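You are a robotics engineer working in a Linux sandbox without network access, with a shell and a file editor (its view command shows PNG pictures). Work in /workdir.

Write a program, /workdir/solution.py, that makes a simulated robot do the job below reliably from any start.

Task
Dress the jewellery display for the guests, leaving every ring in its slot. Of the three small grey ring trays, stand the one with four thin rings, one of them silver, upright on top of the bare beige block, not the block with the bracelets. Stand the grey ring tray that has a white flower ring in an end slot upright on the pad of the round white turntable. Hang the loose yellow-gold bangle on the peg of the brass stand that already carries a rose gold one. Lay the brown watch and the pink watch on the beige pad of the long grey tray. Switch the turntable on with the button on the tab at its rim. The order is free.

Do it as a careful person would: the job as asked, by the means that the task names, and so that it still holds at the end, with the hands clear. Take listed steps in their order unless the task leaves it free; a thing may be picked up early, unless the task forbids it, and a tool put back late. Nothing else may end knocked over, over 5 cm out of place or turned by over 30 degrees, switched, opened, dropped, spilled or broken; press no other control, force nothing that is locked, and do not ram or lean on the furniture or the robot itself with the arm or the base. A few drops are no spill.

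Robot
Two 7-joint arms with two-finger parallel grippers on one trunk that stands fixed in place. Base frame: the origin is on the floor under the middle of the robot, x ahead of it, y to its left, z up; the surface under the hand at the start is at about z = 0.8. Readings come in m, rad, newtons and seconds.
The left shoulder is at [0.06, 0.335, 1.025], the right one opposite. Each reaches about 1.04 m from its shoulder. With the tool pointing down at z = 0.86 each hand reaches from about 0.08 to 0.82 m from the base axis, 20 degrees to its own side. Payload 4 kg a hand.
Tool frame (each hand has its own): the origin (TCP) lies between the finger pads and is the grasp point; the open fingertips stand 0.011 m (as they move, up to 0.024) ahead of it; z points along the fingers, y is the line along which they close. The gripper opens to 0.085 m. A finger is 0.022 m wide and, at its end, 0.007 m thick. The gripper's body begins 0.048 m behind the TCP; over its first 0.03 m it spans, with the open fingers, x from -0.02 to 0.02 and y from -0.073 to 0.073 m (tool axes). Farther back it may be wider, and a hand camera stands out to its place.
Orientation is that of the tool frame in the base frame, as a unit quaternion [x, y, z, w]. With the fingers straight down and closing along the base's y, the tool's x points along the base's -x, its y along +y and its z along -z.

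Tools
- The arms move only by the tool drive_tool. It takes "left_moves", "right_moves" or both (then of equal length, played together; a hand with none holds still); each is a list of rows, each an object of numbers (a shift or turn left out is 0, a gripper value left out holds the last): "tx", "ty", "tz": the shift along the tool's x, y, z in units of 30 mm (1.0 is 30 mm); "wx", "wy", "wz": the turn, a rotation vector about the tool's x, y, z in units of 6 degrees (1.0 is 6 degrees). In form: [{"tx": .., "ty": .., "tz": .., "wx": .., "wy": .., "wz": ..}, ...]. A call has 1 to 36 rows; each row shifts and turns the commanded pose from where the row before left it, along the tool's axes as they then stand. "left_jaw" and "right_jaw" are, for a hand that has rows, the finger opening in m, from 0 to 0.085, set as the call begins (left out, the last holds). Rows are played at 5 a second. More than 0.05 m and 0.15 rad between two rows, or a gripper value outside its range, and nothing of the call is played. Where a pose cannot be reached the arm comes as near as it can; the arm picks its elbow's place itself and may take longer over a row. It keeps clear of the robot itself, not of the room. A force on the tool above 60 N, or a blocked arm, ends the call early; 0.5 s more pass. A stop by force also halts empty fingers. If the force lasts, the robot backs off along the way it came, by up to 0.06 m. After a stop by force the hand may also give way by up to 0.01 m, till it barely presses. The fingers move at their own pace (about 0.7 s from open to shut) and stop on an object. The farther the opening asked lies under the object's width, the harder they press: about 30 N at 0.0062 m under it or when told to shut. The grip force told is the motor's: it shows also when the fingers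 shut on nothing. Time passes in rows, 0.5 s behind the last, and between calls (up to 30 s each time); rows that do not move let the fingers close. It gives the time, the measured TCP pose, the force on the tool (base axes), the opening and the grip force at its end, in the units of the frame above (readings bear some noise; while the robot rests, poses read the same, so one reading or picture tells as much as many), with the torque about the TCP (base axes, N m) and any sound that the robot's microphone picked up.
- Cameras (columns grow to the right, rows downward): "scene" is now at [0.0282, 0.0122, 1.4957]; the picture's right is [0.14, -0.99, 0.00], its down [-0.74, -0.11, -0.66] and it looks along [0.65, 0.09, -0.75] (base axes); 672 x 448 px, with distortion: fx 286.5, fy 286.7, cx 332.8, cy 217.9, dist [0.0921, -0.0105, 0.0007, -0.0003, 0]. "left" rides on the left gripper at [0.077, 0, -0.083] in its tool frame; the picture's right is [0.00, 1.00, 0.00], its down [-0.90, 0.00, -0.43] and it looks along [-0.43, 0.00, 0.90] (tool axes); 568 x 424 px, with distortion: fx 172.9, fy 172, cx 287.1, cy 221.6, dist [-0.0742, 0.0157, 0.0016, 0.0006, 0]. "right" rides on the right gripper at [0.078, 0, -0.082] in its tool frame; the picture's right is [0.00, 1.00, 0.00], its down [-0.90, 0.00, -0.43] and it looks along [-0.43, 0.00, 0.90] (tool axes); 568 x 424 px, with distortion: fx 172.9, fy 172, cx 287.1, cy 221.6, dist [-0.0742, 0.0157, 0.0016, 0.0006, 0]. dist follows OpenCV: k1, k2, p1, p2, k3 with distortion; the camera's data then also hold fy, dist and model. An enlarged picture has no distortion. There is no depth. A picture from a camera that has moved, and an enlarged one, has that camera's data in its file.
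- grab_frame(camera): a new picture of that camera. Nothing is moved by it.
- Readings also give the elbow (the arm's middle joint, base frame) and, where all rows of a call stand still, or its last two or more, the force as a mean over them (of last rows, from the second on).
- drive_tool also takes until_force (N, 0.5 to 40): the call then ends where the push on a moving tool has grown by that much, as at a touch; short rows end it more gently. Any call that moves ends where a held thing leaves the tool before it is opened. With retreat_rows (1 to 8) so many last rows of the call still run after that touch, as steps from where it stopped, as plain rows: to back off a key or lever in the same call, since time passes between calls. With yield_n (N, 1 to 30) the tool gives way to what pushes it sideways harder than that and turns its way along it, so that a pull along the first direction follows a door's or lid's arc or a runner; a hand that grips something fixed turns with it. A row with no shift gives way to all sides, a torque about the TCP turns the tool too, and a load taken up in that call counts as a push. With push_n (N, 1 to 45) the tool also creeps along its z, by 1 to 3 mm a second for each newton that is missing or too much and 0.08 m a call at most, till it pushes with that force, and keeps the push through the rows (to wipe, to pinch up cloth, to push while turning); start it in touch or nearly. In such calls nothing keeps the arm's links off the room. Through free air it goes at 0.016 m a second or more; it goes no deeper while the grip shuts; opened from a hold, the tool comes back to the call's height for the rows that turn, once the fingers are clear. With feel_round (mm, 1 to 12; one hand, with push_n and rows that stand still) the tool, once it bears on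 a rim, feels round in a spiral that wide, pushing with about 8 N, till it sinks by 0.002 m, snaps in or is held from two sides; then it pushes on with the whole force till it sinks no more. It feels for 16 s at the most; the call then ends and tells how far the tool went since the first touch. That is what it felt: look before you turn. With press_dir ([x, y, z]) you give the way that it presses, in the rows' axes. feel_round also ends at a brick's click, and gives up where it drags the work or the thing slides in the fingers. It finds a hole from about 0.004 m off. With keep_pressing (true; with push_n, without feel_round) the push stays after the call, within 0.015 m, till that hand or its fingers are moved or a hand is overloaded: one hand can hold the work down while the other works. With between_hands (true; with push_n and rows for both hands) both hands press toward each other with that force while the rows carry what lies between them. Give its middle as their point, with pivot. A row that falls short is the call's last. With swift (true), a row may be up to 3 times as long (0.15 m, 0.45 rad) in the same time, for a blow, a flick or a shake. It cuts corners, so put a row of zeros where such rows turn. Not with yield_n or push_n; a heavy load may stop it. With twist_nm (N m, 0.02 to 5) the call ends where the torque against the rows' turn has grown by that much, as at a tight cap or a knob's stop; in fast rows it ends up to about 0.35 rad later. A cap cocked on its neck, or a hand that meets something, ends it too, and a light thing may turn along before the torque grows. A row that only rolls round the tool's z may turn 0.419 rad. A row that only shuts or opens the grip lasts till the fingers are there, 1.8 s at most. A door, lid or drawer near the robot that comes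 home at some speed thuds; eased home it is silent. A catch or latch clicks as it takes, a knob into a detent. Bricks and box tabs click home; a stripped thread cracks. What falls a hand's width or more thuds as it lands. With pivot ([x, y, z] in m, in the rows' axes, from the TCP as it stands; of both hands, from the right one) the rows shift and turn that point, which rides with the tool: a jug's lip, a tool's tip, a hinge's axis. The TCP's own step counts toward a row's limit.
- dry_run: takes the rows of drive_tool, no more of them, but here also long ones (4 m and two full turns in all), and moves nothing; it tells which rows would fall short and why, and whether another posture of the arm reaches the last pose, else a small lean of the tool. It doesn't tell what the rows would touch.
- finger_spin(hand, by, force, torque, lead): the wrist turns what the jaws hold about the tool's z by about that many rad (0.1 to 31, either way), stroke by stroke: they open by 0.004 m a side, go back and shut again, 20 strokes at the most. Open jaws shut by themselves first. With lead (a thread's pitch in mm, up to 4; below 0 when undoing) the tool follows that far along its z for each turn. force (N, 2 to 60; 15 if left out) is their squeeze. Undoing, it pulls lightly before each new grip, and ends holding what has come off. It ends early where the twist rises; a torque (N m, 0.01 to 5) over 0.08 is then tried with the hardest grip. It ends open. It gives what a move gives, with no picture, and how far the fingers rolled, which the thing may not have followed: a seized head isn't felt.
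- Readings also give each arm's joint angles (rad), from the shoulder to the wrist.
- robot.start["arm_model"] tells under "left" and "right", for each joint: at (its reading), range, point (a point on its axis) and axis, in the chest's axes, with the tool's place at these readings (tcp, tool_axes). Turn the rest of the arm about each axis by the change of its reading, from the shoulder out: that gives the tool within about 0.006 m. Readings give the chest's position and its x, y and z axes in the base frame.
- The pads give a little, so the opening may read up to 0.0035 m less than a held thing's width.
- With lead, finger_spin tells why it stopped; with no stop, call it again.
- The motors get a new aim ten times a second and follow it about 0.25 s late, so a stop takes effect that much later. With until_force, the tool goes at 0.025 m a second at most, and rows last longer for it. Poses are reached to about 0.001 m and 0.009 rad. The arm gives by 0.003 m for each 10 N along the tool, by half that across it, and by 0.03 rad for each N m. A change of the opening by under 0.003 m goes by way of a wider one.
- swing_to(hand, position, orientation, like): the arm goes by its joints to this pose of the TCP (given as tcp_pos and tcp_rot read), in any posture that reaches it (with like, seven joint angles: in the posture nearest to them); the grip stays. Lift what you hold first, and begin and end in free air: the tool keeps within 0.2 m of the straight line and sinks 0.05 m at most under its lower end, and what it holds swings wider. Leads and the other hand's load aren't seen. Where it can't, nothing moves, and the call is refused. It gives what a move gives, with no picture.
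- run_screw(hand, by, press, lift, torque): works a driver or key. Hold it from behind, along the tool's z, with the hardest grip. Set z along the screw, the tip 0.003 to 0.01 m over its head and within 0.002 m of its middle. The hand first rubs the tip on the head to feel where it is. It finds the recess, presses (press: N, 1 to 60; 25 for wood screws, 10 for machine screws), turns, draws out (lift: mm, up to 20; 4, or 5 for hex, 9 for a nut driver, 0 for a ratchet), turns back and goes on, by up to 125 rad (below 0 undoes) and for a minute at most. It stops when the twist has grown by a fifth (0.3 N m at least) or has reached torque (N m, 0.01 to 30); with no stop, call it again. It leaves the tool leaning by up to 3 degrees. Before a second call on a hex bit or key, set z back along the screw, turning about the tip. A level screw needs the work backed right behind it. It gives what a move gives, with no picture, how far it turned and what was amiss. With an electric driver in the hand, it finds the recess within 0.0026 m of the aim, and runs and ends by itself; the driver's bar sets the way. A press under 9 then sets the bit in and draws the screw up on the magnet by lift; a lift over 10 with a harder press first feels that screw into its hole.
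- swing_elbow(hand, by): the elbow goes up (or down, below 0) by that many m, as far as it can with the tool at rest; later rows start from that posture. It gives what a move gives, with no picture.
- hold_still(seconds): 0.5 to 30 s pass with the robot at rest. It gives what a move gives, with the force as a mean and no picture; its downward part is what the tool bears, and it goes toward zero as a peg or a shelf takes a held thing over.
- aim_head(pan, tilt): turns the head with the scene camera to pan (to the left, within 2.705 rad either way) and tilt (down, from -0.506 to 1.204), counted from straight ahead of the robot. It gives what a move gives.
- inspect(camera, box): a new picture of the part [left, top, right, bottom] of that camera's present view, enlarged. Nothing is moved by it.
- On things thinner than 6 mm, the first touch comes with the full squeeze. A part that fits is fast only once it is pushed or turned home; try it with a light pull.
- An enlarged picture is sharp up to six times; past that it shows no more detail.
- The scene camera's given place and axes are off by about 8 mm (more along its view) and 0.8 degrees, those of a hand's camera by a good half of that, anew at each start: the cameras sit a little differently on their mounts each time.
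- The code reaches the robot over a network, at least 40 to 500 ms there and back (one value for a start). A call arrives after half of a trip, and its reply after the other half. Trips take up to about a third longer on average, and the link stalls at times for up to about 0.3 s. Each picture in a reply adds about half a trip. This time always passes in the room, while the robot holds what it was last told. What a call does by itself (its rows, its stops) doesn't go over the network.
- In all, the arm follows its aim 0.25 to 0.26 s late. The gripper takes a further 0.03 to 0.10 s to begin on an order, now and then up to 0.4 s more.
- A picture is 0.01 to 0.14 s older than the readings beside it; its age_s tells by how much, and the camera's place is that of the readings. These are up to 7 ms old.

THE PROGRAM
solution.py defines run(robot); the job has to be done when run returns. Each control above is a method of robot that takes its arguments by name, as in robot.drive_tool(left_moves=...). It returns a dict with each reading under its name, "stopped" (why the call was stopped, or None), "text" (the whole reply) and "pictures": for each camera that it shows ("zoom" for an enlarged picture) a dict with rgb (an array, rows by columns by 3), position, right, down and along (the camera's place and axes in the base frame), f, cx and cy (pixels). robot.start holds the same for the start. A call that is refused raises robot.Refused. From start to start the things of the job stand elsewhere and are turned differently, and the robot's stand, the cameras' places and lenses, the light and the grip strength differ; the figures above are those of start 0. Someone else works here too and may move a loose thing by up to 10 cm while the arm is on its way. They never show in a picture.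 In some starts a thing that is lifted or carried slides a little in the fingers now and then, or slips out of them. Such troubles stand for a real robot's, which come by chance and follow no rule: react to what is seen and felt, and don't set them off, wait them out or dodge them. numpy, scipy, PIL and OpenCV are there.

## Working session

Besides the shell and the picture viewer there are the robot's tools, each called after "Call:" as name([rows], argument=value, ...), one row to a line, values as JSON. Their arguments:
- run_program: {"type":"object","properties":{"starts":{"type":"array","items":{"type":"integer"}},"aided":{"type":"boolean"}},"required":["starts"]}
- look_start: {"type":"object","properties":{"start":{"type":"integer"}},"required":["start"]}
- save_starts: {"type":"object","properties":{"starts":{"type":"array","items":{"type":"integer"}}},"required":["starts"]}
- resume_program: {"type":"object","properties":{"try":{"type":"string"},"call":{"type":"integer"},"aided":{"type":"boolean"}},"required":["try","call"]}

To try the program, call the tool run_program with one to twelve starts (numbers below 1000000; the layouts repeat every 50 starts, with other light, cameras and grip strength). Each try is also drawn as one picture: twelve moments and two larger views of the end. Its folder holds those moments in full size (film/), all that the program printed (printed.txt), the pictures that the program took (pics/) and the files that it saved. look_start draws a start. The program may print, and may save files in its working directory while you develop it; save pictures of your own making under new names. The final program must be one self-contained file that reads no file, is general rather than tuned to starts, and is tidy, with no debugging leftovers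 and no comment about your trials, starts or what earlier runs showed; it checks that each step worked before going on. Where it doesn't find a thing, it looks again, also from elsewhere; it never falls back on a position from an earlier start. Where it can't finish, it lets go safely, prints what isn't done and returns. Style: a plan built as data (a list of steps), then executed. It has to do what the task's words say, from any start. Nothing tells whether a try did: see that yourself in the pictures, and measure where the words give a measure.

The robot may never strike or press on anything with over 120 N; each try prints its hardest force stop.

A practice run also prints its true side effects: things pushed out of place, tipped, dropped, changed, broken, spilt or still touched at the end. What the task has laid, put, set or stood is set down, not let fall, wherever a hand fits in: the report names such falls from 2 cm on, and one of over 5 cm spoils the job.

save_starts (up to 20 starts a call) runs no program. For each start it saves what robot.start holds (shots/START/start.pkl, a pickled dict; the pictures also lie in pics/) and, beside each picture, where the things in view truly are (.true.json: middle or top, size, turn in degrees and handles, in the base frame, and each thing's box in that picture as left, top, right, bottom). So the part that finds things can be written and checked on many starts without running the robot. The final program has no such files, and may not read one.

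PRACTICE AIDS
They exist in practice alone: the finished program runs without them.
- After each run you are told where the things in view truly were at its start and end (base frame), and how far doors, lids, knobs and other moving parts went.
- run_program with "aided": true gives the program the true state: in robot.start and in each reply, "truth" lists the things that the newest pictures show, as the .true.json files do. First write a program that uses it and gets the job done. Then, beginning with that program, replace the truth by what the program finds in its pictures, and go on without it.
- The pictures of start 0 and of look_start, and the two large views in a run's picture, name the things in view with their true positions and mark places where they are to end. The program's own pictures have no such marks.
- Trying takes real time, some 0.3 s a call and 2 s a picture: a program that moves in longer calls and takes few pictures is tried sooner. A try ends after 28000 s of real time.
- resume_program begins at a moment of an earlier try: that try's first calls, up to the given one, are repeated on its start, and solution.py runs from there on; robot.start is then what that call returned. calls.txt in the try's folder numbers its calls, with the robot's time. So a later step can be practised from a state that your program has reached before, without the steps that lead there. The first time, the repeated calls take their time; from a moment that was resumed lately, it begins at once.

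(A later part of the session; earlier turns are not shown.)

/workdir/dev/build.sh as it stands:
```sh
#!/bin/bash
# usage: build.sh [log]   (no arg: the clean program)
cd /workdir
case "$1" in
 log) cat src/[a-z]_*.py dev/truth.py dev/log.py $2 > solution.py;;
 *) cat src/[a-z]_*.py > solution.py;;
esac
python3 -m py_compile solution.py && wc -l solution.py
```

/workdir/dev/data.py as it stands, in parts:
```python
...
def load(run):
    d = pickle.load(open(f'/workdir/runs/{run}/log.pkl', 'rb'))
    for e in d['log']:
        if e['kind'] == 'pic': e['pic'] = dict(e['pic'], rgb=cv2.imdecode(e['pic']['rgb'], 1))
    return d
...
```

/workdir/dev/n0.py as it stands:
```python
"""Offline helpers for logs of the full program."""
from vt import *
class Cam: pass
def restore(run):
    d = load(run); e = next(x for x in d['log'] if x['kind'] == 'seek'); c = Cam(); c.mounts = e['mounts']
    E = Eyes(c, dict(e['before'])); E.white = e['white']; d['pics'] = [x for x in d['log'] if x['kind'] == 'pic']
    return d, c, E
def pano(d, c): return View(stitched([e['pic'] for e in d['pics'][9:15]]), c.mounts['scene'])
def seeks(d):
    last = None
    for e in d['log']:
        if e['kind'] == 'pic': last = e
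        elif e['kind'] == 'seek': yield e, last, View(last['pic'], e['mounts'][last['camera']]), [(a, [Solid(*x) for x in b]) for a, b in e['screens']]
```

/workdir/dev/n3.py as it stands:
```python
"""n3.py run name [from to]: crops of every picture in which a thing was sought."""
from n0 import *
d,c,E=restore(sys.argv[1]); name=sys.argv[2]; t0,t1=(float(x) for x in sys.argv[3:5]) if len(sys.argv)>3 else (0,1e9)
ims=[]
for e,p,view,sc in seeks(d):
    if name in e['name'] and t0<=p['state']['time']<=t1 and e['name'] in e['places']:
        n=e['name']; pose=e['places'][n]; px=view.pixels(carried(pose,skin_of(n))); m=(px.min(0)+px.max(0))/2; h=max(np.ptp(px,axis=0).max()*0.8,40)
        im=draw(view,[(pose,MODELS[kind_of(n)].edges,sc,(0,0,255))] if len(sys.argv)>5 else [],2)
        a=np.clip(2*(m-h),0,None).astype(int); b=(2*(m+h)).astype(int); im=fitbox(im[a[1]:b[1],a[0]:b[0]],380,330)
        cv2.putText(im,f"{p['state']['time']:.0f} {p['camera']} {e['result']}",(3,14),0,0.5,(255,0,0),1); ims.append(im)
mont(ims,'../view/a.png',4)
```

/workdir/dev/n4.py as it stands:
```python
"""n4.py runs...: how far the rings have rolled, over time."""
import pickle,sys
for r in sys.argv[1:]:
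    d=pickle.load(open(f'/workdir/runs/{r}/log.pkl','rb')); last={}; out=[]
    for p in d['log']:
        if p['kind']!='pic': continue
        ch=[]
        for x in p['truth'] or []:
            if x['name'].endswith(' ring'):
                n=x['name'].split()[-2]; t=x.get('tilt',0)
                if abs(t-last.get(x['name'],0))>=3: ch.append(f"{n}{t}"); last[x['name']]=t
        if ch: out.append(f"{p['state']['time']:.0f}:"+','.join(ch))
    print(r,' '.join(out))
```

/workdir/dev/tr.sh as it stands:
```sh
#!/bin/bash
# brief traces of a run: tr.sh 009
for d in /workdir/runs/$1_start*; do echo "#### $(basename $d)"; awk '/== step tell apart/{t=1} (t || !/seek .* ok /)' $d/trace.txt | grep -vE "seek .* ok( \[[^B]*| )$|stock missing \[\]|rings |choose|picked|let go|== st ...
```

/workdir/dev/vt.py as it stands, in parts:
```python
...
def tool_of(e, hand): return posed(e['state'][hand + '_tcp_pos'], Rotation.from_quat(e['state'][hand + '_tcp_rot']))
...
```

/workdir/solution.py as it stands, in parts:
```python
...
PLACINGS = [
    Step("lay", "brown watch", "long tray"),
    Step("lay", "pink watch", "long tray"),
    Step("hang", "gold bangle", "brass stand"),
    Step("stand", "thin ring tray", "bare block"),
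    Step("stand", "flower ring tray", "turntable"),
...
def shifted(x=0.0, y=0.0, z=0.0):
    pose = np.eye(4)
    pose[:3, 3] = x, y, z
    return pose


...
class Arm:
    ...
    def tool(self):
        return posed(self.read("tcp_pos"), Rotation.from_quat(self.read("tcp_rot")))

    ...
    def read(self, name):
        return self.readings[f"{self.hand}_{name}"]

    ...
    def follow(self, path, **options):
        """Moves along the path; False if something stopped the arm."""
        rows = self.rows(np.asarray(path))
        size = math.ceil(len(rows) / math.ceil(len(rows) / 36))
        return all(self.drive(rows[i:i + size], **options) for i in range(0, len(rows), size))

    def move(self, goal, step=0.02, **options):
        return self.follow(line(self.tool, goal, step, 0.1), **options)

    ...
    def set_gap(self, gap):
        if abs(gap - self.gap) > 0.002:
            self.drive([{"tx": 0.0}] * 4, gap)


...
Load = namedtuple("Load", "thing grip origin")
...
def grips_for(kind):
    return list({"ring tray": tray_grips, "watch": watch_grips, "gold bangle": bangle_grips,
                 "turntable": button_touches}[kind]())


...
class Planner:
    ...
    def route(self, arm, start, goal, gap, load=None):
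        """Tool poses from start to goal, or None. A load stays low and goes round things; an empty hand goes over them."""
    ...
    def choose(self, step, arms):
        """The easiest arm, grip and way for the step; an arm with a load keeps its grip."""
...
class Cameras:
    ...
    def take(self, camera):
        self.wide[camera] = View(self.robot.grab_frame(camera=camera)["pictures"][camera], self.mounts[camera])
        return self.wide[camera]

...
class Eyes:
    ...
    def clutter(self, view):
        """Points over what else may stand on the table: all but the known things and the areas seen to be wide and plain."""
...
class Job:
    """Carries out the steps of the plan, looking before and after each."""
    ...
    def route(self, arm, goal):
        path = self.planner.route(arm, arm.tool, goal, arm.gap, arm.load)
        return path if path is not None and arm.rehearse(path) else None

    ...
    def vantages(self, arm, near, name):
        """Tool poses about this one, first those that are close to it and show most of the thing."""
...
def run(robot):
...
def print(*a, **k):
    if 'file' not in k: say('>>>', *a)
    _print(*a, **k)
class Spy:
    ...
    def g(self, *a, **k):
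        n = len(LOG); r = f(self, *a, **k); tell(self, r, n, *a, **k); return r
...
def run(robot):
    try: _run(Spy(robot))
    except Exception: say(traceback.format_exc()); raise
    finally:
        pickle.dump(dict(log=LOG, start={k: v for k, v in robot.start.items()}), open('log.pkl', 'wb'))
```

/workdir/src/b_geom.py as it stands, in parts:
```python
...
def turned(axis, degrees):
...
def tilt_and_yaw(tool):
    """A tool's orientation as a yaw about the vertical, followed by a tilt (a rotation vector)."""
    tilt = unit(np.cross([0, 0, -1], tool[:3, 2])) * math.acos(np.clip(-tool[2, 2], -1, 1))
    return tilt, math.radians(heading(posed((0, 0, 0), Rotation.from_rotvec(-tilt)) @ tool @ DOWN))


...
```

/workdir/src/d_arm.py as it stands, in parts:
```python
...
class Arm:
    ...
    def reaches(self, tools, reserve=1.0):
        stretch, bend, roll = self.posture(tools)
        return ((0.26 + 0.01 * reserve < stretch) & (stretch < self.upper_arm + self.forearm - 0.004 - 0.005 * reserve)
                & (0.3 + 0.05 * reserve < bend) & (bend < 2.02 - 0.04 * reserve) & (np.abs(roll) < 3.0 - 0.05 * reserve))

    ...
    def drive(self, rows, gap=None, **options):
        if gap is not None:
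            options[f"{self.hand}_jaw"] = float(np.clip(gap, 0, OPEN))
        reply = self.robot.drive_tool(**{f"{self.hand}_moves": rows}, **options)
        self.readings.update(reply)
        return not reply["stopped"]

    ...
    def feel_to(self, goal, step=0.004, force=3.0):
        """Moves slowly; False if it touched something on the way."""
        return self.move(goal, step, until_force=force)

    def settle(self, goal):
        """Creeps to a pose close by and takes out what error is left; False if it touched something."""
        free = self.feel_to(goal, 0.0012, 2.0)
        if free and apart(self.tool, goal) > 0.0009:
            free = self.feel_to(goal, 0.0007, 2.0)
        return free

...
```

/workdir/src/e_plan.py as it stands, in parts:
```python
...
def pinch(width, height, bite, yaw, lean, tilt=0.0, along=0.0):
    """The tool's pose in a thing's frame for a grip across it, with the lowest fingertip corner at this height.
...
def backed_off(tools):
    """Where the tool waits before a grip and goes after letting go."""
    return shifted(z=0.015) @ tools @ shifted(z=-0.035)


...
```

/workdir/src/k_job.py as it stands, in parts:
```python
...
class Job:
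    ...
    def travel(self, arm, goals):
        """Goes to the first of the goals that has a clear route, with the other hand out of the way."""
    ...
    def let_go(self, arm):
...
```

View /workdir/view/a.png

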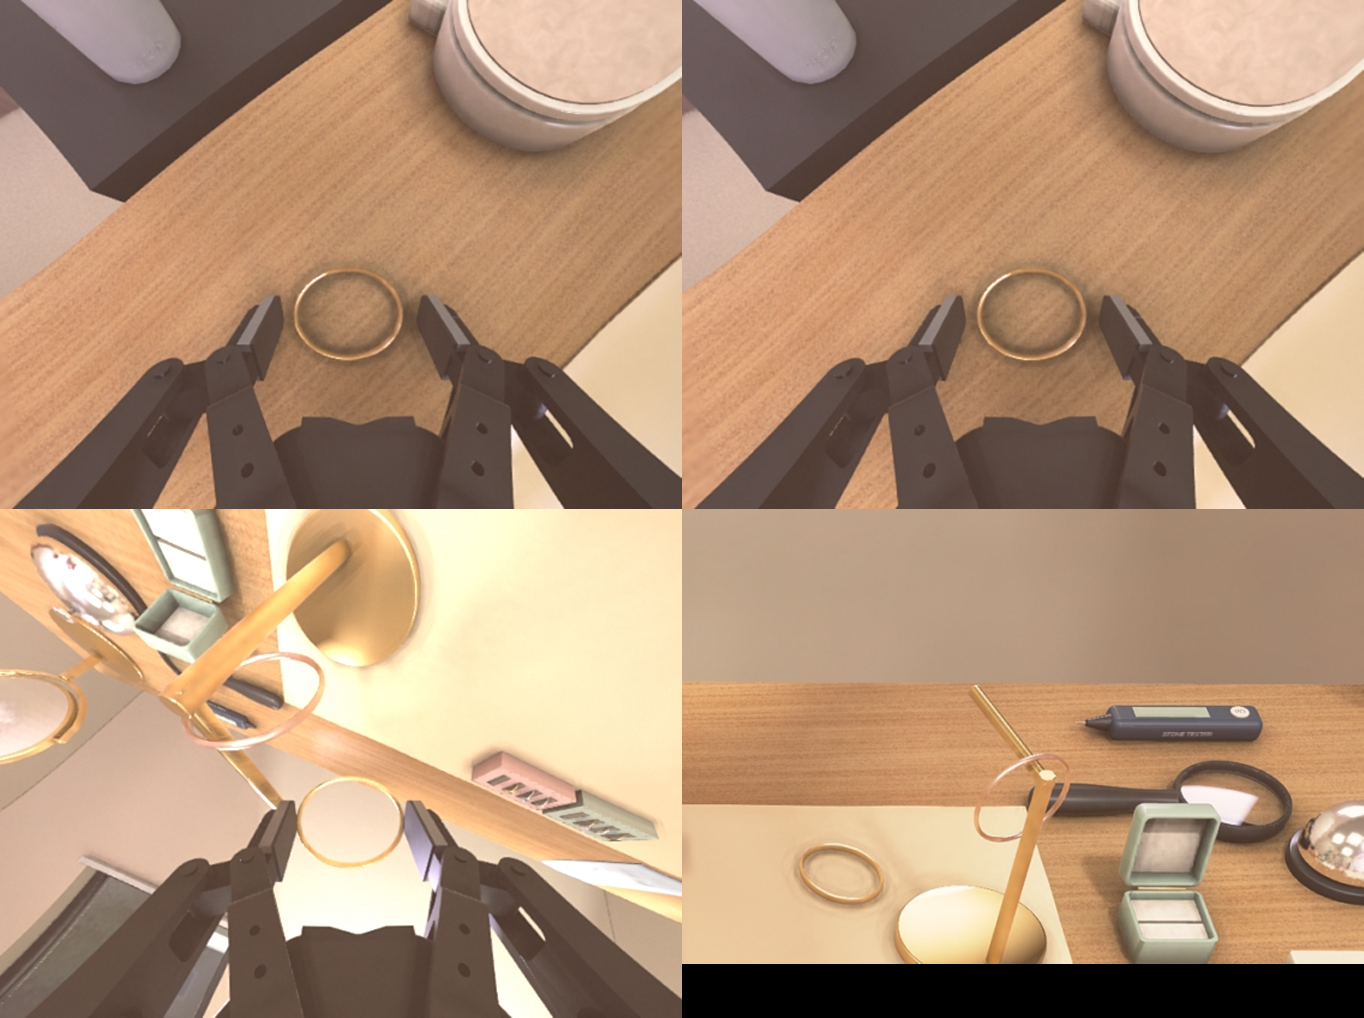

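```bash
cd /workdir/dev && cat > resume.py <<'E'
"""resume.py run time test.py: builds a solution.py that has the state of that run at that time and calls test(job)."""
from n0 import *
import base64, zlib, subprocess
d,c,E=restore(sys.argv[1]); t=float(sys.argv[2]); cl=E.clutter(pano(d,c)).astype(np.float32)
e=[e for e,p,_,_ in seeks(d) if p['state']['time']<=t][-1]
st={k:v for k,v in d['start'].items() if k!='truth'}; st['pictures']={k:dict(v,rgb=np.zeros_like(v['rgb'])) for k,v in st['pictures'].items()}
blob=base64.b64encode(zlib.compress(pickle.dumps(dict(start=st,places=e['places'],mounts=e['mounts'],white=e['white'],clutter=cl))))
open('/tmp/resume_tail.py','w').write(f'''

import base64, zlib
STATE = pickle.loads(zlib.decompress(base64.b64decode({blob!r})))
def _run(robot):
    now = robot.start; robot.start = STATE['start']; job = Job(robot); job.readings.update(now); job.places.update(STATE['places'])
    for k, m in STATE['mounts'].items(): job.cameras.mounts[k][:] = m
    job.eyes.white = STATE['white']; job.planner.clutter = STATE['clutter'].astype(float); job.cameras.take('scene')
    test(job)
''' + open(sys.argv[3]).read())
subprocess.run(['/workdir/dev/build.sh','log','/tmp/resume_tail.py'])
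E
cat > x_rings.py <<'E'
def test(job):
    arm = job.arms[1]; step = PLACINGS[4]
    def look(tag):
        job.cameras.take('right'); print(tag, round(job.readings['time'], 1), np.round(arm.tool[:3, 3], 3), arm.gap, [(k.split()[-2], v['tilt']) for k, v in TRUTH.items() if k.endswith(' ring') and k.split()[-2] in ('sprig', 'marquise', 'spiral', 'shell')], TRUTH['shell ring tray']['centre'], TRUTH['shell ring tray']['tilt'])
    pose = job.places[step.thing]
    grip = min(grips_for('ring tray'), key=lambda g: np.abs(pose @ g.tool - arm.tool).sum() + g.cost * 1e-5)
    look('before'); arm.set_gap(grip.width - 0.009); look('closed')
    arm.load = Load(step.thing, grip, job.places.pop(step.thing))
    arm.move(shifted(z=0.012) @ arm.tool, 0.004); look('lifted')
    _, grip, way = job.planner.choose(step, [arm])
    path = job.route(arm, job.vantages(arm, way.poses[0] @ grip.tool, step.target)[0])
    print(np.round(path[:, :3, 3], 3).tolist())
    for part in np.array_split(path, 3): arm.follow(part); look('part')
E
export OMP_NUM_THREADS=1 OPENBLAS_NUM_THREADS=1 && python3 resume.py 009_start4 514 x_rings.py
```

```text
1675 solution.py
```

Call:
resume_program(try="009_start4", call=211, aided=true)

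```text
start 4: the program ran to its end; ended at 525 s after 13 calls; force stops 0; side effects: ring tray is still touched; picture: runs/010_start4/film.png
truly, at the start (base frame, m): knot ring tray middle [0.733, -0.055, 0.811], turned 66.0 degrees; small block top top [0.37, 0.029, 0.852], turned -11.0 degrees; shell ring tray middle [0.619, 0.015, 0.811], turned 154.0 degrees; turntable pad top [0.399, -0.199, 0.834], turned -19.0 degrees; gold bangle middle [0.272, -0.409, 0.803], turned 98.0 degrees; bangle stand peg top [0.514, -0.431, 0.952], turned -141.0 degrees; brown watch middle [0.463, 0.385, 0.805], turned 177.0 degrees; watch tray pad top [0.813, 0.224, 0.832], turned -90.0 degrees; pink watch middle [0.281, 0.206, 0.805], turned 96.0 degrees; turntable switch middle [0.373, -0.276, 0.816], slid to -0.0 (shut 0.0, open 0.002); small display block middle [0.37, 0.029, 0.826], turned -13.0 degrees; bracelet display block middle [0.618, 0.168, 0.827], turned -90.0 degrees; turntable plate middle [0.399, -0.199, 0.831], turned to 0.0 degrees (shut 0.0, open 360.0); display turntable middle [0.395, -0.211, 0.813], turned -19.0 degrees; wreath ring tray middle [0.545, -0.075, 0.811], turned -91.0 degrees; round rose gold bangle middle [0.533, -0.454, 0.922], turned -141.0 degrees
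truly, at the end (base frame, m): knot ring tray middle [0.37, 0.029, 0.863], turned 122.0 degrees; small block top top [0.37, 0.029, 0.852], turned -11.0 degrees; shell ring tray middle [0.325, -0.258, 0.889], turned 162.0 degrees; turntable pad top [0.399, -0.199, 0.834], turned -19.0 degrees; gold bangle middle [0.507, -0.422, 0.924], turned 79.0 degrees; brown watch middle [0.836, 0.224, 0.837], turned -90.0 degrees; watch tray pad top [0.813, 0.224, 0.832], turned -90.0 degrees; pink watch middle [0.779, 0.223, 0.837], turned 90.0 degrees; turntable switch middle [0.373, -0.276, 0.816], slid to -0.0 (shut 0.0, open 0.002); rose gold spiral ring middle [0.324, -0.266, 0.897], turned 162.0 degrees; pearl sprig ring middle [0.33, -0.247, 0.898], turned 162.0 degrees; white shell ring middle [0.316, -0.286, 0.897], turned 161.0 degrees; rose gold marquise ring middle [0.337, -0.225, 0.898], turned 162.0 degrees; turntable plate middle [0.399, -0.199, 0.831], turned to 0.0 degrees (shut 0.0, open 360.0); display turntable middle [0.395, -0.211, 0.813], turned -19.0 degrees; packing drawer middle [0.403, -0.4, 0.699], slid to 0.0 (shut 0.0, open 0.28)
truly, parts that move: turntable switch slides from 0 (shut) to 2 (open) mm: -0 at the start, -0 to -0 on the way, -0 at the end; turntable plate turns from 0 (shut) to 360 (open) degrees: 0 at the start, 0 to 0 on the way, 0 at the end; scale tare key slides from 0 (shut) to 2 (open) mm: -0 at the start, -0 to -0 on the way, -0 at the end; cleaning drawer slides from 0 (shut) to 280 (open) mm: 0 at the start, 0 to 0 on the way, 0 at the end; pink ring box lid turns from 0 (shut) to 100 (open) degrees: -0 at the start, -0 to -0 on the way, -0 at the end; packing drawer slides from 0 (shut) to 280 (open) mm: 0 at the start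, 0 to 0 on the way, 0 at the end; terminal clear key slides from 0 (shut) to 2 (open) mm: -0 at the start, -0 to -0 on the way, -0 at the end
before 502.0 [0.619 0.014 0.826] 0.0612 [('spiral', 1), ('sprig', 1), ('shell', 1), ('marquise', 0)] [0.619, 0.015, 0.811] 0
closed 506.1 [0.619 0.014 0.827] 0.0445 [('spiral', 4), ('sprig', 3), ('shell', 3), ('marquise', 2)] [0.619, 0.015, 0.811] 0
lifted 508.7 [0.619 0.014 0.839] 0.0445 [('spiral', 4), ('sprig', 3), ('shell', 3), ('marquise', 2)] [0.619, 0.014, 0.823] 0
[[0.625, 0.02, 0.853], [0.633, 0.015, 0.857], [0.642, 0.006, 0.857], [0.646, -0.01, 0.856], [0.646, -0.034, 0.856], [0.646, -0.058, 0.856], [0.646, -0.078, 0.864], [0.646, -0.103, 0.864], [0.646, -0.126, 0.864], [0.639, -0.145, 0.864], [0.623, -0.162, 0.864], [0.606, -0.178, 0.864], [0.589, -0.195, 0.864], [0.573, -0.212, 0.864], [0.556, -0.228, 0.861], [0.539, -0.245, 0.856], [0.524, -0.26, 0.856], [0.515, -0.269, 0.856], [0.506, -0.278, 0.856], [0.494, -0.266, 0.87], [0.478, -0.258, 0.877], [0.454, -0.258, 0.877], [0.43, -0.258, 0.877], [0.406, -0.258, 0.877], [0.382, -0.258, 0.877], [0.361, -0.258, 0.877], [0.338, -0.258, 0.879], [0.328, -0.258, 0.901], [0.326, -0.258, 0.906]]
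part 516.4 [ 0.639 -0.144  0.862] 0.0445 [('spiral', 4), ('sprig', 3), ('shell', 3), ('marquise', 2)] [0.639, -0.143, 0.847] 0
part 520.3 [ 0.494 -0.267  0.871] 0.0445 [('spiral', 4), ('sprig', 4), ('shell', 4), ('marquise', 2)] [0.494, -0.266, 0.855] 0
part 523.9 [ 0.326 -0.258  0.905] 0.0445 [('spiral', 4), ('sprig', 4), ('shell', 3), ('marquise', 2)] [0.325, -0.258, 0.889] 0
```

```bash
cd /workdir/dev && cat > x_rings.py <<'E'
def test(job):
    arm = job.arms[1]; step = PLACINGS[4]
    def look(tag):
        job.cameras.take('right'); print(tag, np.round(arm.tool[:3, 3], 3), [v['tilt'] for k, v in sorted(TRUTH.items()) if k.endswith(' ring') and k.split()[-2] in ('sprig', 'marquise', 'spiral', 'shell')], TRUTH['shell ring tray']['tilt'])
    pose = job.places[step.thing]
    grip = min(grips_for('ring tray'), key=lambda g: np.abs(pose @ g.tool - arm.tool).sum() + g.cost * 1e-5)
    arm.set_gap(grip.width - 0.009)
    arm.load = Load(step.thing, grip, job.places.pop(step.thing))
    arm.move(shifted(z=0.012) @ arm.tool, 0.004)
    _, grip, way = job.planner.choose(step, [arm])
    path = job.route(arm, job.vantages(arm, way.poses[0] @ grip.tool, step.target)[0])
    arm.follow(path); look('whole')
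    arm.follow(path[::-1][1:]); look('back')
    arm.move(shifted(z=0.06) @ arm.tool, 0.006); look('up')
    for s in (0.4, 0.83, 1.3):
        for k in ('ty', 'tx', 'tz', 'wz'):
            v = -s * (1.4 if k == 'wz' else 1)
            arm.drive([{k: v}] * 3 + [{k: -v}] * 3); look(f'{k} {s}')
    arm.move(shifted(z=0.015) @ pose @ grip.tool, 0.006); arm.feel_to(pose @ grip.tool, 0.002); job.let_go(arm); look('down')
E
export OMP_NUM_THREADS=1 OPENBLAS_NUM_THREADS=1 && python3 resume.py 009_start4 514 x_rings.py
```

```text
1681 solution.py
```

Call:
resume_program(try="009_start4", call=211, aided=true)

```text
start 4: the program ran to its end; ended at 579 s after 39 calls; force stops 0; side effects: none; picture: runs/011_start4/film.png
truly, at the start (base frame, m): knot ring tray middle [0.733, -0.055, 0.811], turned 66.0 degrees; small block top top [0.37, 0.029, 0.852], turned -11.0 degrees; shell ring tray middle [0.619, 0.015, 0.811], turned 154.0 degrees; turntable pad top [0.399, -0.199, 0.834], turned -19.0 degrees; gold bangle middle [0.272, -0.409, 0.803], turned 98.0 degrees; bangle stand peg top [0.514, -0.431, 0.952], turned -141.0 degrees; brown watch middle [0.463, 0.385, 0.805], turned 177.0 degrees; watch tray pad top [0.813, 0.224, 0.832], turned -90.0 degrees; pink watch middle [0.281, 0.206, 0.805], turned 96.0 degrees; turntable switch middle [0.373, -0.276, 0.816], slid to -0.0 (shut 0.0, open 0.002); small display block middle [0.37, 0.029, 0.826], turned -13.0 degrees; bracelet display block middle [0.618, 0.168, 0.827], turned -90.0 degrees; turntable plate middle [0.399, -0.199, 0.831], turned to 0.0 degrees (shut 0.0, open 360.0); display turntable middle [0.395, -0.211, 0.813], turned -19.0 degrees; wreath ring tray middle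 [0.545, -0.075, 0.811], turned -91.0 degrees; round rose gold bangle middle [0.533, -0.454, 0.922], turned -141.0 degrees
truly, at the end (base frame, m): knot ring tray middle [0.37, 0.029, 0.863], turned 122.0 degrees; small block top top [0.37, 0.029, 0.852], turned -11.0 degrees; shell ring tray middle [0.619, 0.014, 0.811], turned 153.0 degrees; turntable pad top [0.399, -0.199, 0.834], turned -19.0 degrees; brown watch middle [0.836, 0.224, 0.837], turned -90.0 degrees; watch tray pad top [0.813, 0.224, 0.832], turned -90.0 degrees; pink watch middle [0.779, 0.223, 0.837], turned 90.0 degrees; turntable switch middle [0.373, -0.276, 0.816], slid to -0.0 (shut 0.0, open 0.002); rose gold spiral ring middle [0.615, 0.005, 0.819], turned 153.0 degrees; pearl sprig ring middle [0.625, 0.024, 0.82], turned 153.0 degrees; white shell ring middle [0.605, -0.013, 0.819], turned 153.0 degrees; rose gold marquise ring middle [0.635, 0.044, 0.82], turned 153.0 degrees; gold wreath ring middle [0.573, -0.073, 0.819], turned -91.0 degrees; satin table runner middle [0.709, -0.005, 0.8]; rose gold wreath ring middle [0.552, -0.072, 0.819], turned -91.0 degrees; rose gold butterfly bracelet chain middle [0.599, 0.13, 0.844]
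truly, parts that move: turntable switch slides from 0 (shut) to 2 (open) mm: -0 at the start, -0 to -0 on the way, -0 at the end; turntable plate turns from 0 (shut) to 360 (open) degrees: 0 at the start, 0 to 0 on the way, 0 at the end; packing drawer slides from 0 (shut) to 280 (open) mm: 0 at the start, 0 to 0 on the way, 0 at the end
whole [ 0.328 -0.259  0.905] [4, 3, 4, 4] 0
back [0.623 0.021 0.852] [4, 3, 4, 3] 0
up [0.623 0.022 0.911] [4, 3, 4, 3] 0
ty 0.4 [0.623 0.02  0.911] [4, 3, 4, 3] 0
tx 0.4 [0.624 0.021 0.911] [4, 3, 4, 4] 0
tz 0.4 [0.623 0.021 0.912] [4, 3, 4, 4] 0
wz 0.4 [0.623 0.021 0.912] [4, 3, 4, 3] 0
ty 0.83 [0.623 0.021 0.912] [4, 3, 4, 4] 0
tx 0.83 [0.624 0.021 0.912] [5, 4, 4, 4] 0
tz 0.83 [0.624 0.02  0.911] [6, 4, 4, 4] 0
wz 0.83 [0.624 0.02  0.911] [6, 3, 4, 4] 0
ty 1.3 [0.624 0.021 0.91 ] [7, 3, 5, 5] 0
tx 1.3 [0.625 0.02  0.91 ] [7, 4, 7, 6] 0
tz 1.3 [0.623 0.021 0.911] [7, 4, 7, 7] 0
wz 1.3 [0.623 0.02  0.912] [7, 4, 7, 7] 0
down [0.618 0.012 0.877] [6, 5, 6, 6] 0
```

```bash
cd /workdir/dev && python3 - <<'E'
from n0 import *
for r,t0,t1 in (('009_start4',510,550),('011_start4',0,520)):
    d=load(r)
    for p in d['log']:
        if p['kind']=='pic' and t0<p['state']['time']<t1 and p['camera']=='right':
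            T=tool_of(p,'right'); print(r,p['state']['time'],np.round(T[:3,3],4),p['state']['right_finger_gap'],np.round(tilt_and_yaw(T)[0]*57.3,1),round(tilt_and_yaw(T)[1]*57.3,1),[(x['name'][:12],x['centre'],x['yaw'],x['tilt']) for x in p['truth'] if x['name'] in('shell ring tray','rose gold marquise ring')])
E
```

```text
009_start4 513.4 [0.6195 0.014  0.8263] 0.0612 [0.  0.2 0. ] -116.8 [('shell ring t', [0.619, 0.015, 0.811], 154.0, 0), ('rose gold ma', [0.635, 0.046, 0.82], 154.0, 0)]
009_start4 529.2 [ 0.3273 -0.2584  0.9045] 0.0438 [0.3 0.  0. ] -108.3 [('shell ring t', [0.328, -0.258, 0.889], 162.0, 1), ('rose gold ma', [0.339, -0.225, 0.898], 162.0, 18)]
009_start4 549.2 [ 0.3981 -0.1986  0.9363] 0.0852 [0.  0.2 0. ] -108.3 [('shell ring t', [0.399, -0.198, 0.845], 162.0, 0), ('rose gold ma', [0.41, -0.165, 0.854], 162.0, 19)]
011_start4 518.3 [ 0.3278 -0.259   0.9048] 0.0445 [ 0.1 -0.2  0. ] -108.4 [('shell ring t', [0.328, -0.259, 0.888], 162.0, 0), ('rose gold ma', [0.339, -0.226, 0.897], 162.0, 3)]
```

```bash
cd /workdir/dev && cat > x_rings.py <<'E'
def test(job):
    arm = job.arms[1]
    def look():
        job.cameras.take('right'); return [v['tilt'] for k, v in sorted(TRUTH.items()) if k.endswith(' ring') and k.split()[-2] in ('sprig', 'marquise', 'spiral', 'shell')]
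    for stages in ((0.0445, 0.036), (0.036,)):
        for y, yaw in ((0.002, 0), (-0.002, 2), (0.003, -2), (-0.003, 0), (0.004, 3), (-0.004, -3), (0.001, 1), (-0.001, -1)):
            arm.move(arm.tool @ shifted(y=y) @ turned('z', yaw), 0.002)
            for g in stages: arm.set_gap(g)
            gap = arm.gap; a = look(); arm.set_gap(0.061); print(stages, y, yaw, gap, a, look())
E
export OMP_NUM_THREADS=1 OPENBLAS_NUM_THREADS=1 && python3 resume.py 009_start4 514 x_rings.py
```

```text
1671 solution.py
```

Call:
resume_program(try="009_start4", call=211, aided=true)

```text
start 4: the program ran to its end; ended at 631 s after 89 calls; force stops 0; side effects: ring marquise was pushed out of place; ring sprig was pushed out of place; ring spiral was pushed out of place; picture: runs/012_start4/film.png
truly, at the start (base frame, m): knot ring tray middle [0.733, -0.055, 0.811], turned 66.0 degrees; small block top top [0.37, 0.029, 0.852], turned -11.0 degrees; shell ring tray middle [0.619, 0.015, 0.811], turned 154.0 degrees; turntable pad top [0.399, -0.199, 0.834], turned -19.0 degrees; gold bangle middle [0.272, -0.409, 0.803], turned 98.0 degrees; bangle stand peg top [0.514, -0.431, 0.952], turned -141.0 degrees; brown watch middle [0.463, 0.385, 0.805], turned 177.0 degrees; watch tray pad top [0.813, 0.224, 0.832], turned -90.0 degrees; pink watch middle [0.281, 0.206, 0.805], turned 96.0 degrees; turntable switch middle [0.373, -0.276, 0.816], slid to -0.0 (shut 0.0, open 0.002); small display block middle [0.37, 0.029, 0.826], turned -13.0 degrees; bracelet display block middle [0.618, 0.168, 0.827], turned -90.0 degrees; turntable plate middle [0.399, -0.199, 0.831], turned to 0.0 degrees (shut 0.0, open 360.0); display turntable middle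 [0.395, -0.211, 0.813], turned -19.0 degrees; wreath ring tray middle [0.545, -0.075, 0.811], turned -91.0 degrees; round rose gold bangle middle [0.533, -0.454, 0.922], turned -141.0 degrees
truly, at the end (base frame, m): knot ring tray middle [0.37, 0.029, 0.863], turned 122.0 degrees; small block top top [0.37, 0.029, 0.852], turned -11.0 degrees; shell ring tray middle [0.62, 0.015, 0.811], turned 153.0 degrees; turntable pad top [0.399, -0.199, 0.834], turned -19.0 degrees; brown watch middle [0.836, 0.224, 0.837], turned -90.0 degrees; watch tray pad top [0.813, 0.224, 0.832], turned -90.0 degrees; pink watch middle [0.779, 0.223, 0.837], turned 90.0 degrees; turntable switch middle [0.373, -0.276, 0.816], slid to -0.0 (shut 0.0, open 0.002); rose gold spiral ring middle [0.616, 0.007, 0.819], turned 148.0 degrees; pearl sprig ring middle [0.626, 0.026, 0.82], turned 148.0 degrees; white shell ring middle [0.606, -0.011, 0.819], turned 152.0 degrees; rose gold marquise ring middle [0.636, 0.045, 0.82], turned 148.0 degrees; satin table runner middle [0.709, -0.005, 0.8]; gold wreath ring middle [0.573, -0.073, 0.819], turned -91.0 degrees; silver butterfly bracelet hook middle [0.637, 0.117, 0.814], turned -90.0 degrees; rose gold butterfly bracelet hook middle [0.599, 0.117, 0.809], turned -90.0 degrees
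truly, parts that move: turntable switch slides from 0 (shut) to 2 (open) mm: -0 at the start, -0 to -0 on the way, -0 at the end; turntable plate turns from 0 (shut) to 360 (open) degrees: 0 at the start, 0 to 0 on the way, 0 at the end
(0.0445, 0.036) 0.002 0 0.0444 [3, 3, 4, 4] [3, 3, 3, 3]
(0.0445, 0.036) -0.002 2 0.044 [5, 4, 6, 6] [5, 4, 6, 6]
(0.0445, 0.036) 0.003 -2 0.0446 [7, 5, 7, 7] [6, 5, 6, 6]
(0.0445, 0.036) -0.003 0 0.0438 [7, 5, 7, 7] [6, 6, 6, 6]
(0.0445, 0.036) 0.004 3 0.0446 [13, 14, 12, 9] [13, 14, 12, 9]
(0.0445, 0.036) -0.004 -3 0.0443 [21, 14, 12, 9] [21, 14, 12, 10]
(0.0445, 0.036) 0.001 1 0.045 [24, 18, 15, 10] [24, 18, 15, 10]
(0.0445, 0.036) -0.001 -1 0.0444 [27, 18, 18, 12] [27, 18, 18, 12]
(0.036,) 0.002 0 0.0441 [32, 20, 19, 16] [34, 19, 19, 13]
(0.036,) -0.002 2 0.0446 [34, 21, 18, 13] [34, 21, 18, 13]
(0.036,) 0.003 -2 0.044 [32, 20, 18, 8] [33, 21, 18, 8]
(0.036,) -0.003 0 0.0439 [38, 27, 22, 12] [39, 27, 22, 11]
(0.036,) 0.004 3 0.0444 [42, 34, 27, 13] [43, 34, 28, 13]
(0.036,) -0.004 -3 0.0444 [42, 33, 33, 17] [43, 33, 33, 17]
(0.036,) 0.001 1 0.0447 [42, 40, 37, 19] [42, 40, 38, 19]
(0.036,) -0.001 -1 0.0445 [43, 42, 40, 19] [43, 42, 41, 19]
```

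```bash
cd /workdir/dev && cat > x_rings.py <<'E'
def test(job):
    arm = job.arms[1]; home = arm.tool
    def look():
        job.cameras.take('right'); return [v['tilt'] for k, v in sorted(TRUTH.items()) if k.endswith(' ring') and k.split()[-2] in ('sprig', 'marquise', 'spiral', 'shell')]
    for stages in ((0.049, 0.046, 0.043, 0.04, 0.036), (0.036,)):
        out = []
        for i in range(9):
            arm.move(home @ shifted(y=0.0007 * (-1) ** i) @ turned('z', 0.5 * (-1) ** (i // 2)), 0.002)
            for g in stages: arm.set_gap(g)
            gap = arm.gap; arm.move(shifted(z=0.012) @ arm.tool, 0.004); out.append((gap, look())); arm.settle(shifted(z=-0.012) @ arm.tool); arm.set_gap(0.061)
        print(stages, out)
E
export OMP_NUM_THREADS=1 OPENBLAS_NUM_THREADS=1 && python3 resume.py 009_start4 514 x_rings.py
```

```text
1673 solution.py
```

Call:
resume_program(try="009_start4", call=211, aided=true)

```text
start 4: the program ran to its end; ended at 779 s after 149 calls; force stops 0; side effects: ring spiral was pushed out of place; picture: runs/013_start4/film.png
truly, at the start (base frame, m): knot ring tray middle [0.733, -0.055, 0.811], turned 66.0 degrees; small block top top [0.37, 0.029, 0.852], turned -11.0 degrees; shell ring tray middle [0.619, 0.015, 0.811], turned 154.0 degrees; turntable pad top [0.399, -0.199, 0.834], turned -19.0 degrees; gold bangle middle [0.272, -0.409, 0.803], turned 98.0 degrees; bangle stand peg top [0.514, -0.431, 0.952], turned -141.0 degrees; brown watch middle [0.463, 0.385, 0.805], turned 177.0 degrees; watch tray pad top [0.813, 0.224, 0.832], turned -90.0 degrees; pink watch middle [0.281, 0.206, 0.805], turned 96.0 degrees; turntable switch middle [0.373, -0.276, 0.816], slid to -0.0 (shut 0.0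, open 0.002); small display block middle [0.37, 0.029, 0.826], turned -13.0 degrees; bracelet display block middle [0.618, 0.168, 0.827], turned -90.0 degrees; turntable plate middle [0.399, -0.199, 0.831], turned to 0.0 degrees (shut 0.0, open 360.0); display turntable middle [0.395, -0.211, 0.813], turned -19.0 degrees; wreath ring tray middle [0.545, -0.075, 0.811], turned -91.0 degrees; round rose gold bangle middle [0.533, -0.454, 0.922], turned -141.0 degrees
truly, at the end (base frame, m): knot ring tray middle [0.37, 0.029, 0.863], turned 122.0 degrees; small block top top [0.37, 0.029, 0.852], turned -11.0 degrees; shell ring tray middle [0.619, 0.012, 0.811], turned 153.0 degrees; turntable pad top [0.399, -0.199, 0.834], turned -19.0 degrees; brown watch middle [0.836, 0.224, 0.837], turned -90.0 degrees; watch tray pad top [0.813, 0.224, 0.832], turned -90.0 degrees; pink watch middle [0.779, 0.223, 0.837], turned 90.0 degrees; turntable switch middle [0.373, -0.276, 0.816], slid to -0.0 (shut 0.0, open 0.002); pearl sprig ring middle [0.626, 0.023, 0.82], turned 152.0 degrees; rose gold spiral ring middle [0.615, 0.004, 0.819], turned 149.0 degrees; white shell ring middle [0.605, -0.014, 0.819], turned 151.0 degrees; rose gold marquise ring middle [0.635, 0.043, 0.82], turned 154.0 degrees; satin table runner middle [0.709, -0.005, 0.8]; gold wreath ring middle [0.574, -0.073, 0.819], turned -91.0 degrees; silver butterfly bracelet hook middle [0.637, 0.117, 0.814], turned -90.0 degrees; rose gold butterfly bracelet hook middle [0.599, 0.117, 0.809], turned -90.0 degrees
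truly, parts that move: turntable switch slides from 0 (shut) to 2 (open) mm: -0 at the start, -0 to -0 on the way, -0 at the end; turntable plate turns from 0 (shut) to 360 (open) degrees: 0 at the start, 0 to 0 on the way, 0 at the end
(0.049, 0.046, 0.043, 0.04, 0.036) [(0.0444, [4, 2, 4, 4]), (0.044, [5, 3, 6, 6]), (0.0445, [7, 3, 7, 7]), (0.0441, [7, 3, 7, 7]), (0.0445, [7, 4, 7, 7]), (0.044, [7, 3, 7, 7]), (0.0441, [7, 4, 8, 8]), (0.0441, [7, 4, 10, 7]), (0.0443, [7, 5, 9, 7])]
(0.036,) [(0.0441, [6, 9, 18, 10]), (0.0442, [4, 10, 19, 10]), (0.0445, [3, 10, 20, 10]), (0.0444, [3, 12, 22, 12]), (0.0447, [4, 17, 26, 13]), (0.0439, [2, 18, 27, 14]), (0.044, [1, 17, 31, 16]), (0.044, [2, 19, 34, 18]), (0.0445, [4, 21, 37, 18])]
```

```bash
cd /workdir
sed -n 160,176p runs/009_start7/calls.txt; cd dev; export OMP_NUM_THREADS=1 OPENBLAS_NUM_THREADS=1; python3 n3.py 009_start7 pink 300 470 draw
```

```text
160 341.1 s dry_run
161 343.5 s drive_tool
162 345.2 s drive_tool
163 347.5 s drive_tool
164 348.3 s dry_run
165 354.7 s drive_tool
166 357.4 s drive_tool
167 357.6 s inspect
168 358.2 s inspect
169 359.7 s dry_run
170 366.7 s drive_tool
171 366.9 s grab_frame
172 369.0 s dry_run
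173 376.3 s drive_tool
174 376.5 s grab_frame
175 380.6 s dry_run
176 385.3 s drive_tool
```

View /workdir/view/a.png

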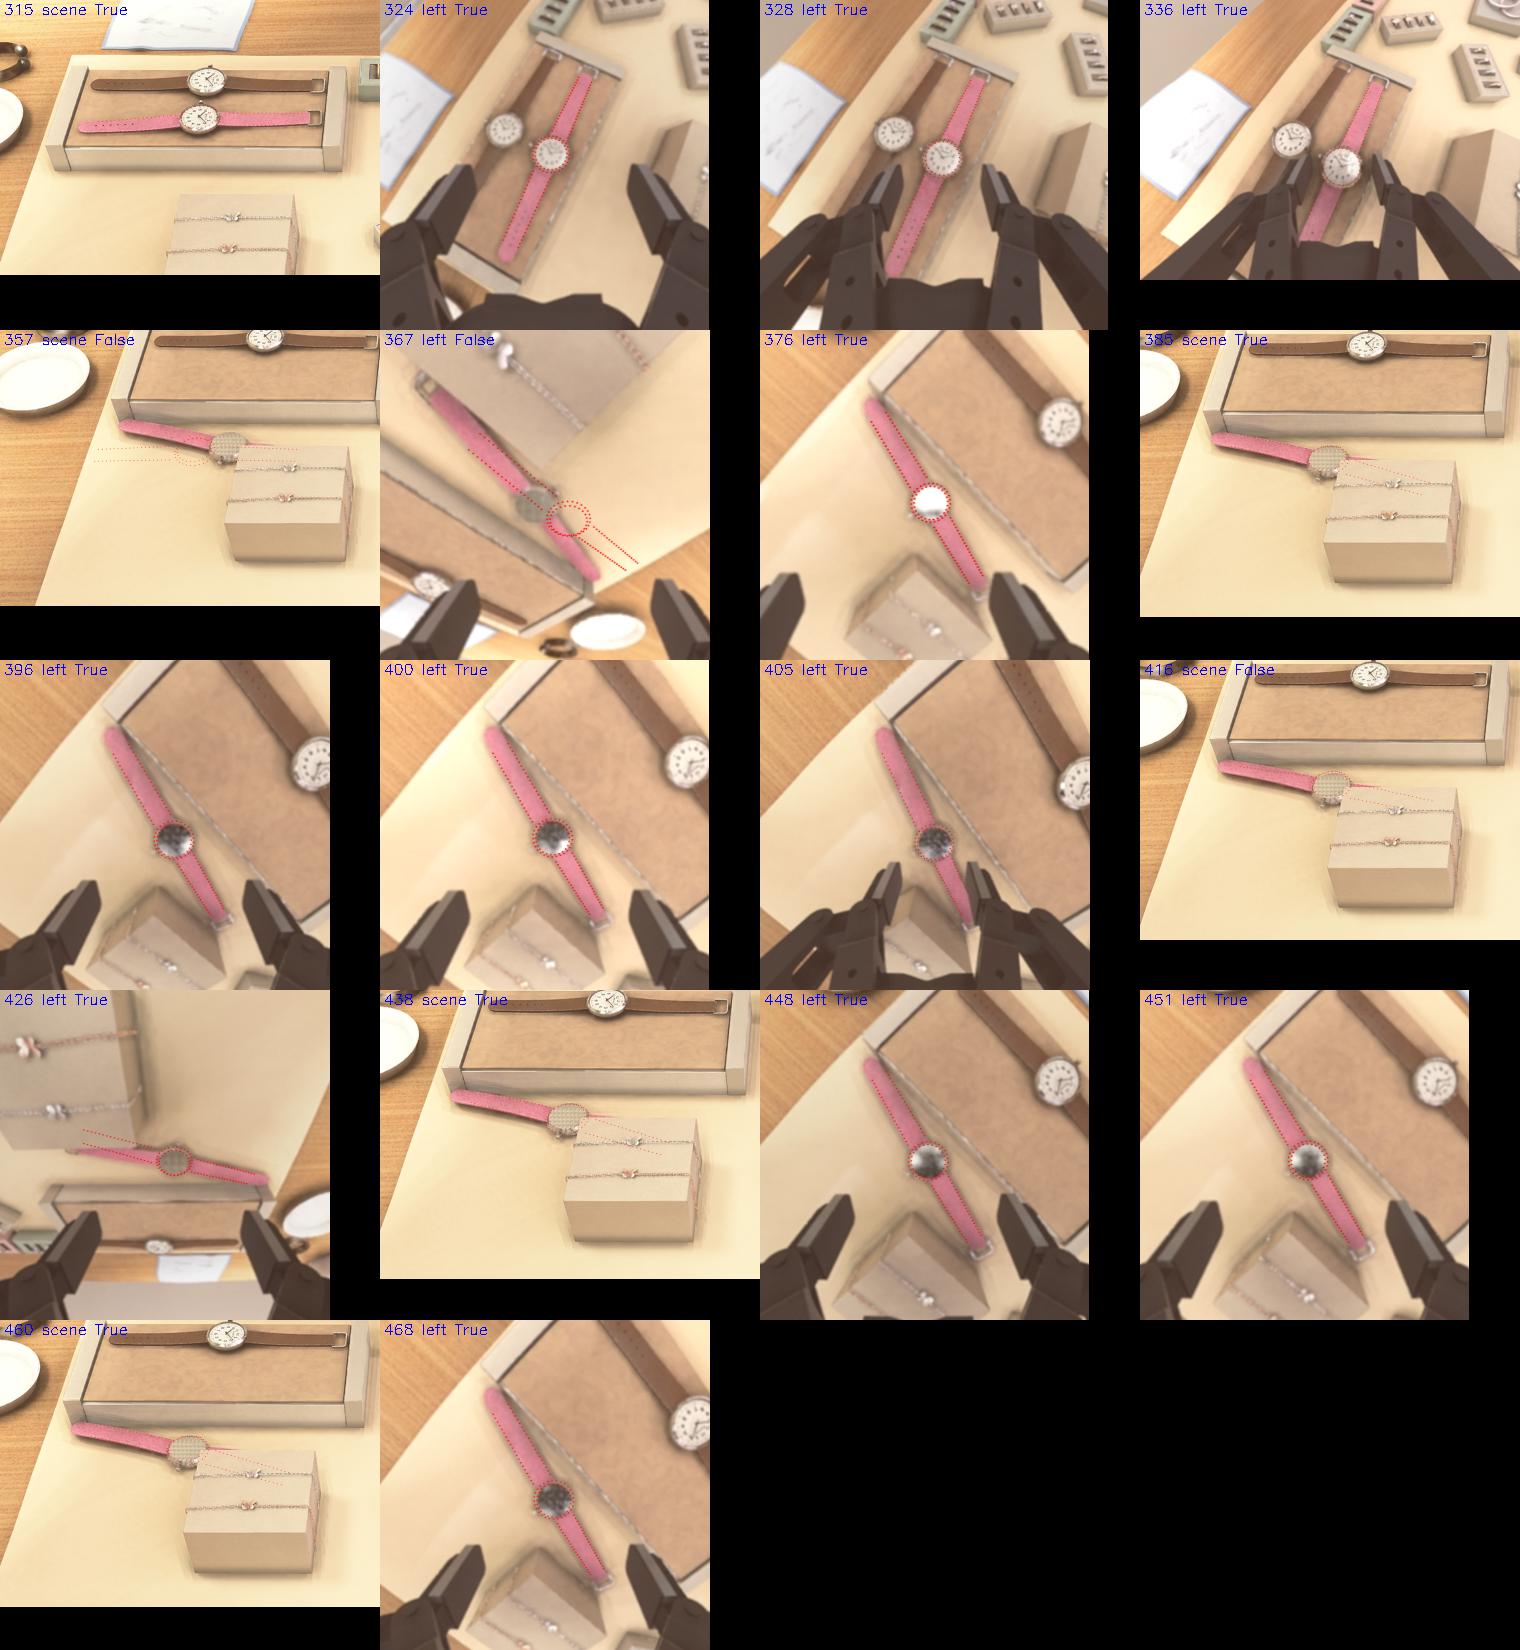

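```bash
cd /workdir && awk '$1>=385 && $1<=440' runs/009_start7/trace.txt | cut -c1-150; sed -n 183,196p runs/009_start7/calls.txt
```

```text
 385.3 seek long tray scene pic 56 ok [ 0.  -1.5 -0.5] -0
 385.3 seek pink watch scene pic 57 ok [-1.9 -1.2 -0.5] -5
 385.3 choose pink watch left g52 w484 lean 10/18
 396.5 seek pink watch left pic 58 ok [ 0.4 -0.5 -0.5] 0
 399.9 seek pink watch left pic 59 ok [ 0.2 -0.7 -0.5] 0
 405.0 seek pink watch left pic 60 ok [ 0.6  0.5 -0.5] 0
 405.0 >>> Trouble with 'lay the pink watch': there is no way in reach to lay the pink watch.
 415.9 seek long tray scene pic 61 ok [-0.3 -1.6 -0.5] -0
 415.9 seek pink watch scene pic 62 MISS [ 0.6  0.5 -0.5] 0
 426.5 seek pink watch left pic 63 ok [-1.1  0.6 -0.5] -4
 426.5 >>> Trouble with 'lay the pink watch': there is no way in reach to lay the pink watch.
 438.1 seek long tray scene pic 64 ok [-0.2 -1.4 -0.5] -0
 438.1 seek pink watch scene pic 65 ok [-2.6 -0.9 -0.5] -6
 438.1 choose pink watch left g62 w476 lean 20/24
183 399.9 s drive_tool
184 400.1 s grab_frame
185 403.3 s drive_tool
186 403.5 s dry_run
187 405.0 s drive_tool
188 405.2 s grab_frame
189 408.9 s dry_run
190 414.0 s drive_tool
191 415.9 s drive_tool
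192 416.0 s inspect
193 416.5 s inspect
194 418.8 s dry_run
195 426.5 s drive_tool
196 426.6 s grab_frame
```

```bash
cd /workdir/dev && cat > x_drag.py <<'E'
def test(job):
    arm = job.arms[0]; name = 'pink watch'
    def look(tag):
        job.cameras.take('left'); t = TRUTH['pink watch']; print(tag, np.round(arm.tool[:3, 3], 4), arm.read('force'), t['centre'], t['yaw'], t['tilt'])
    pose = job.places[name]; tool = pose @ pinch(0.0, 0.0105, 0.0004, 0, 0)
    if not arm.reaches(tool): tool = pose @ pinch(0.0, 0.0105, 0.0004, 180, 0)
    arm.set_gap(0.0); job.travel(arm, [backed_off(tool)]); look('over')
    for push, way in ((2.0, (-0.01, 0.015)), (4.0, (-0.01, 0.015)), (8.0, (-0.015, 0.005))):
        arm.feel_to(shifted(z=0.004) @ tool); arm.feel_to(shifted(z=-0.004) @ tool, 0.0007, 1.5); look('touch')
        arm.move(shifted(*way) @ arm.tool, 0.002, push_n=push); look(f'dragged {push}')
        arm.move(shifted(z=0.008) @ arm.tool, 0.004); look('up')
        tool = shifted(*TRUTH['pink watch']['centre'][:2] - tool[:2, 3]) @ tool
    arm.move(backed_off(arm.tool))
E
export OMP_NUM_THREADS=1 OPENBLAS_NUM_THREADS=1 && python3 resume.py 009_start7 400.5 x_drag.py
```

```text
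1675 solution.py
```

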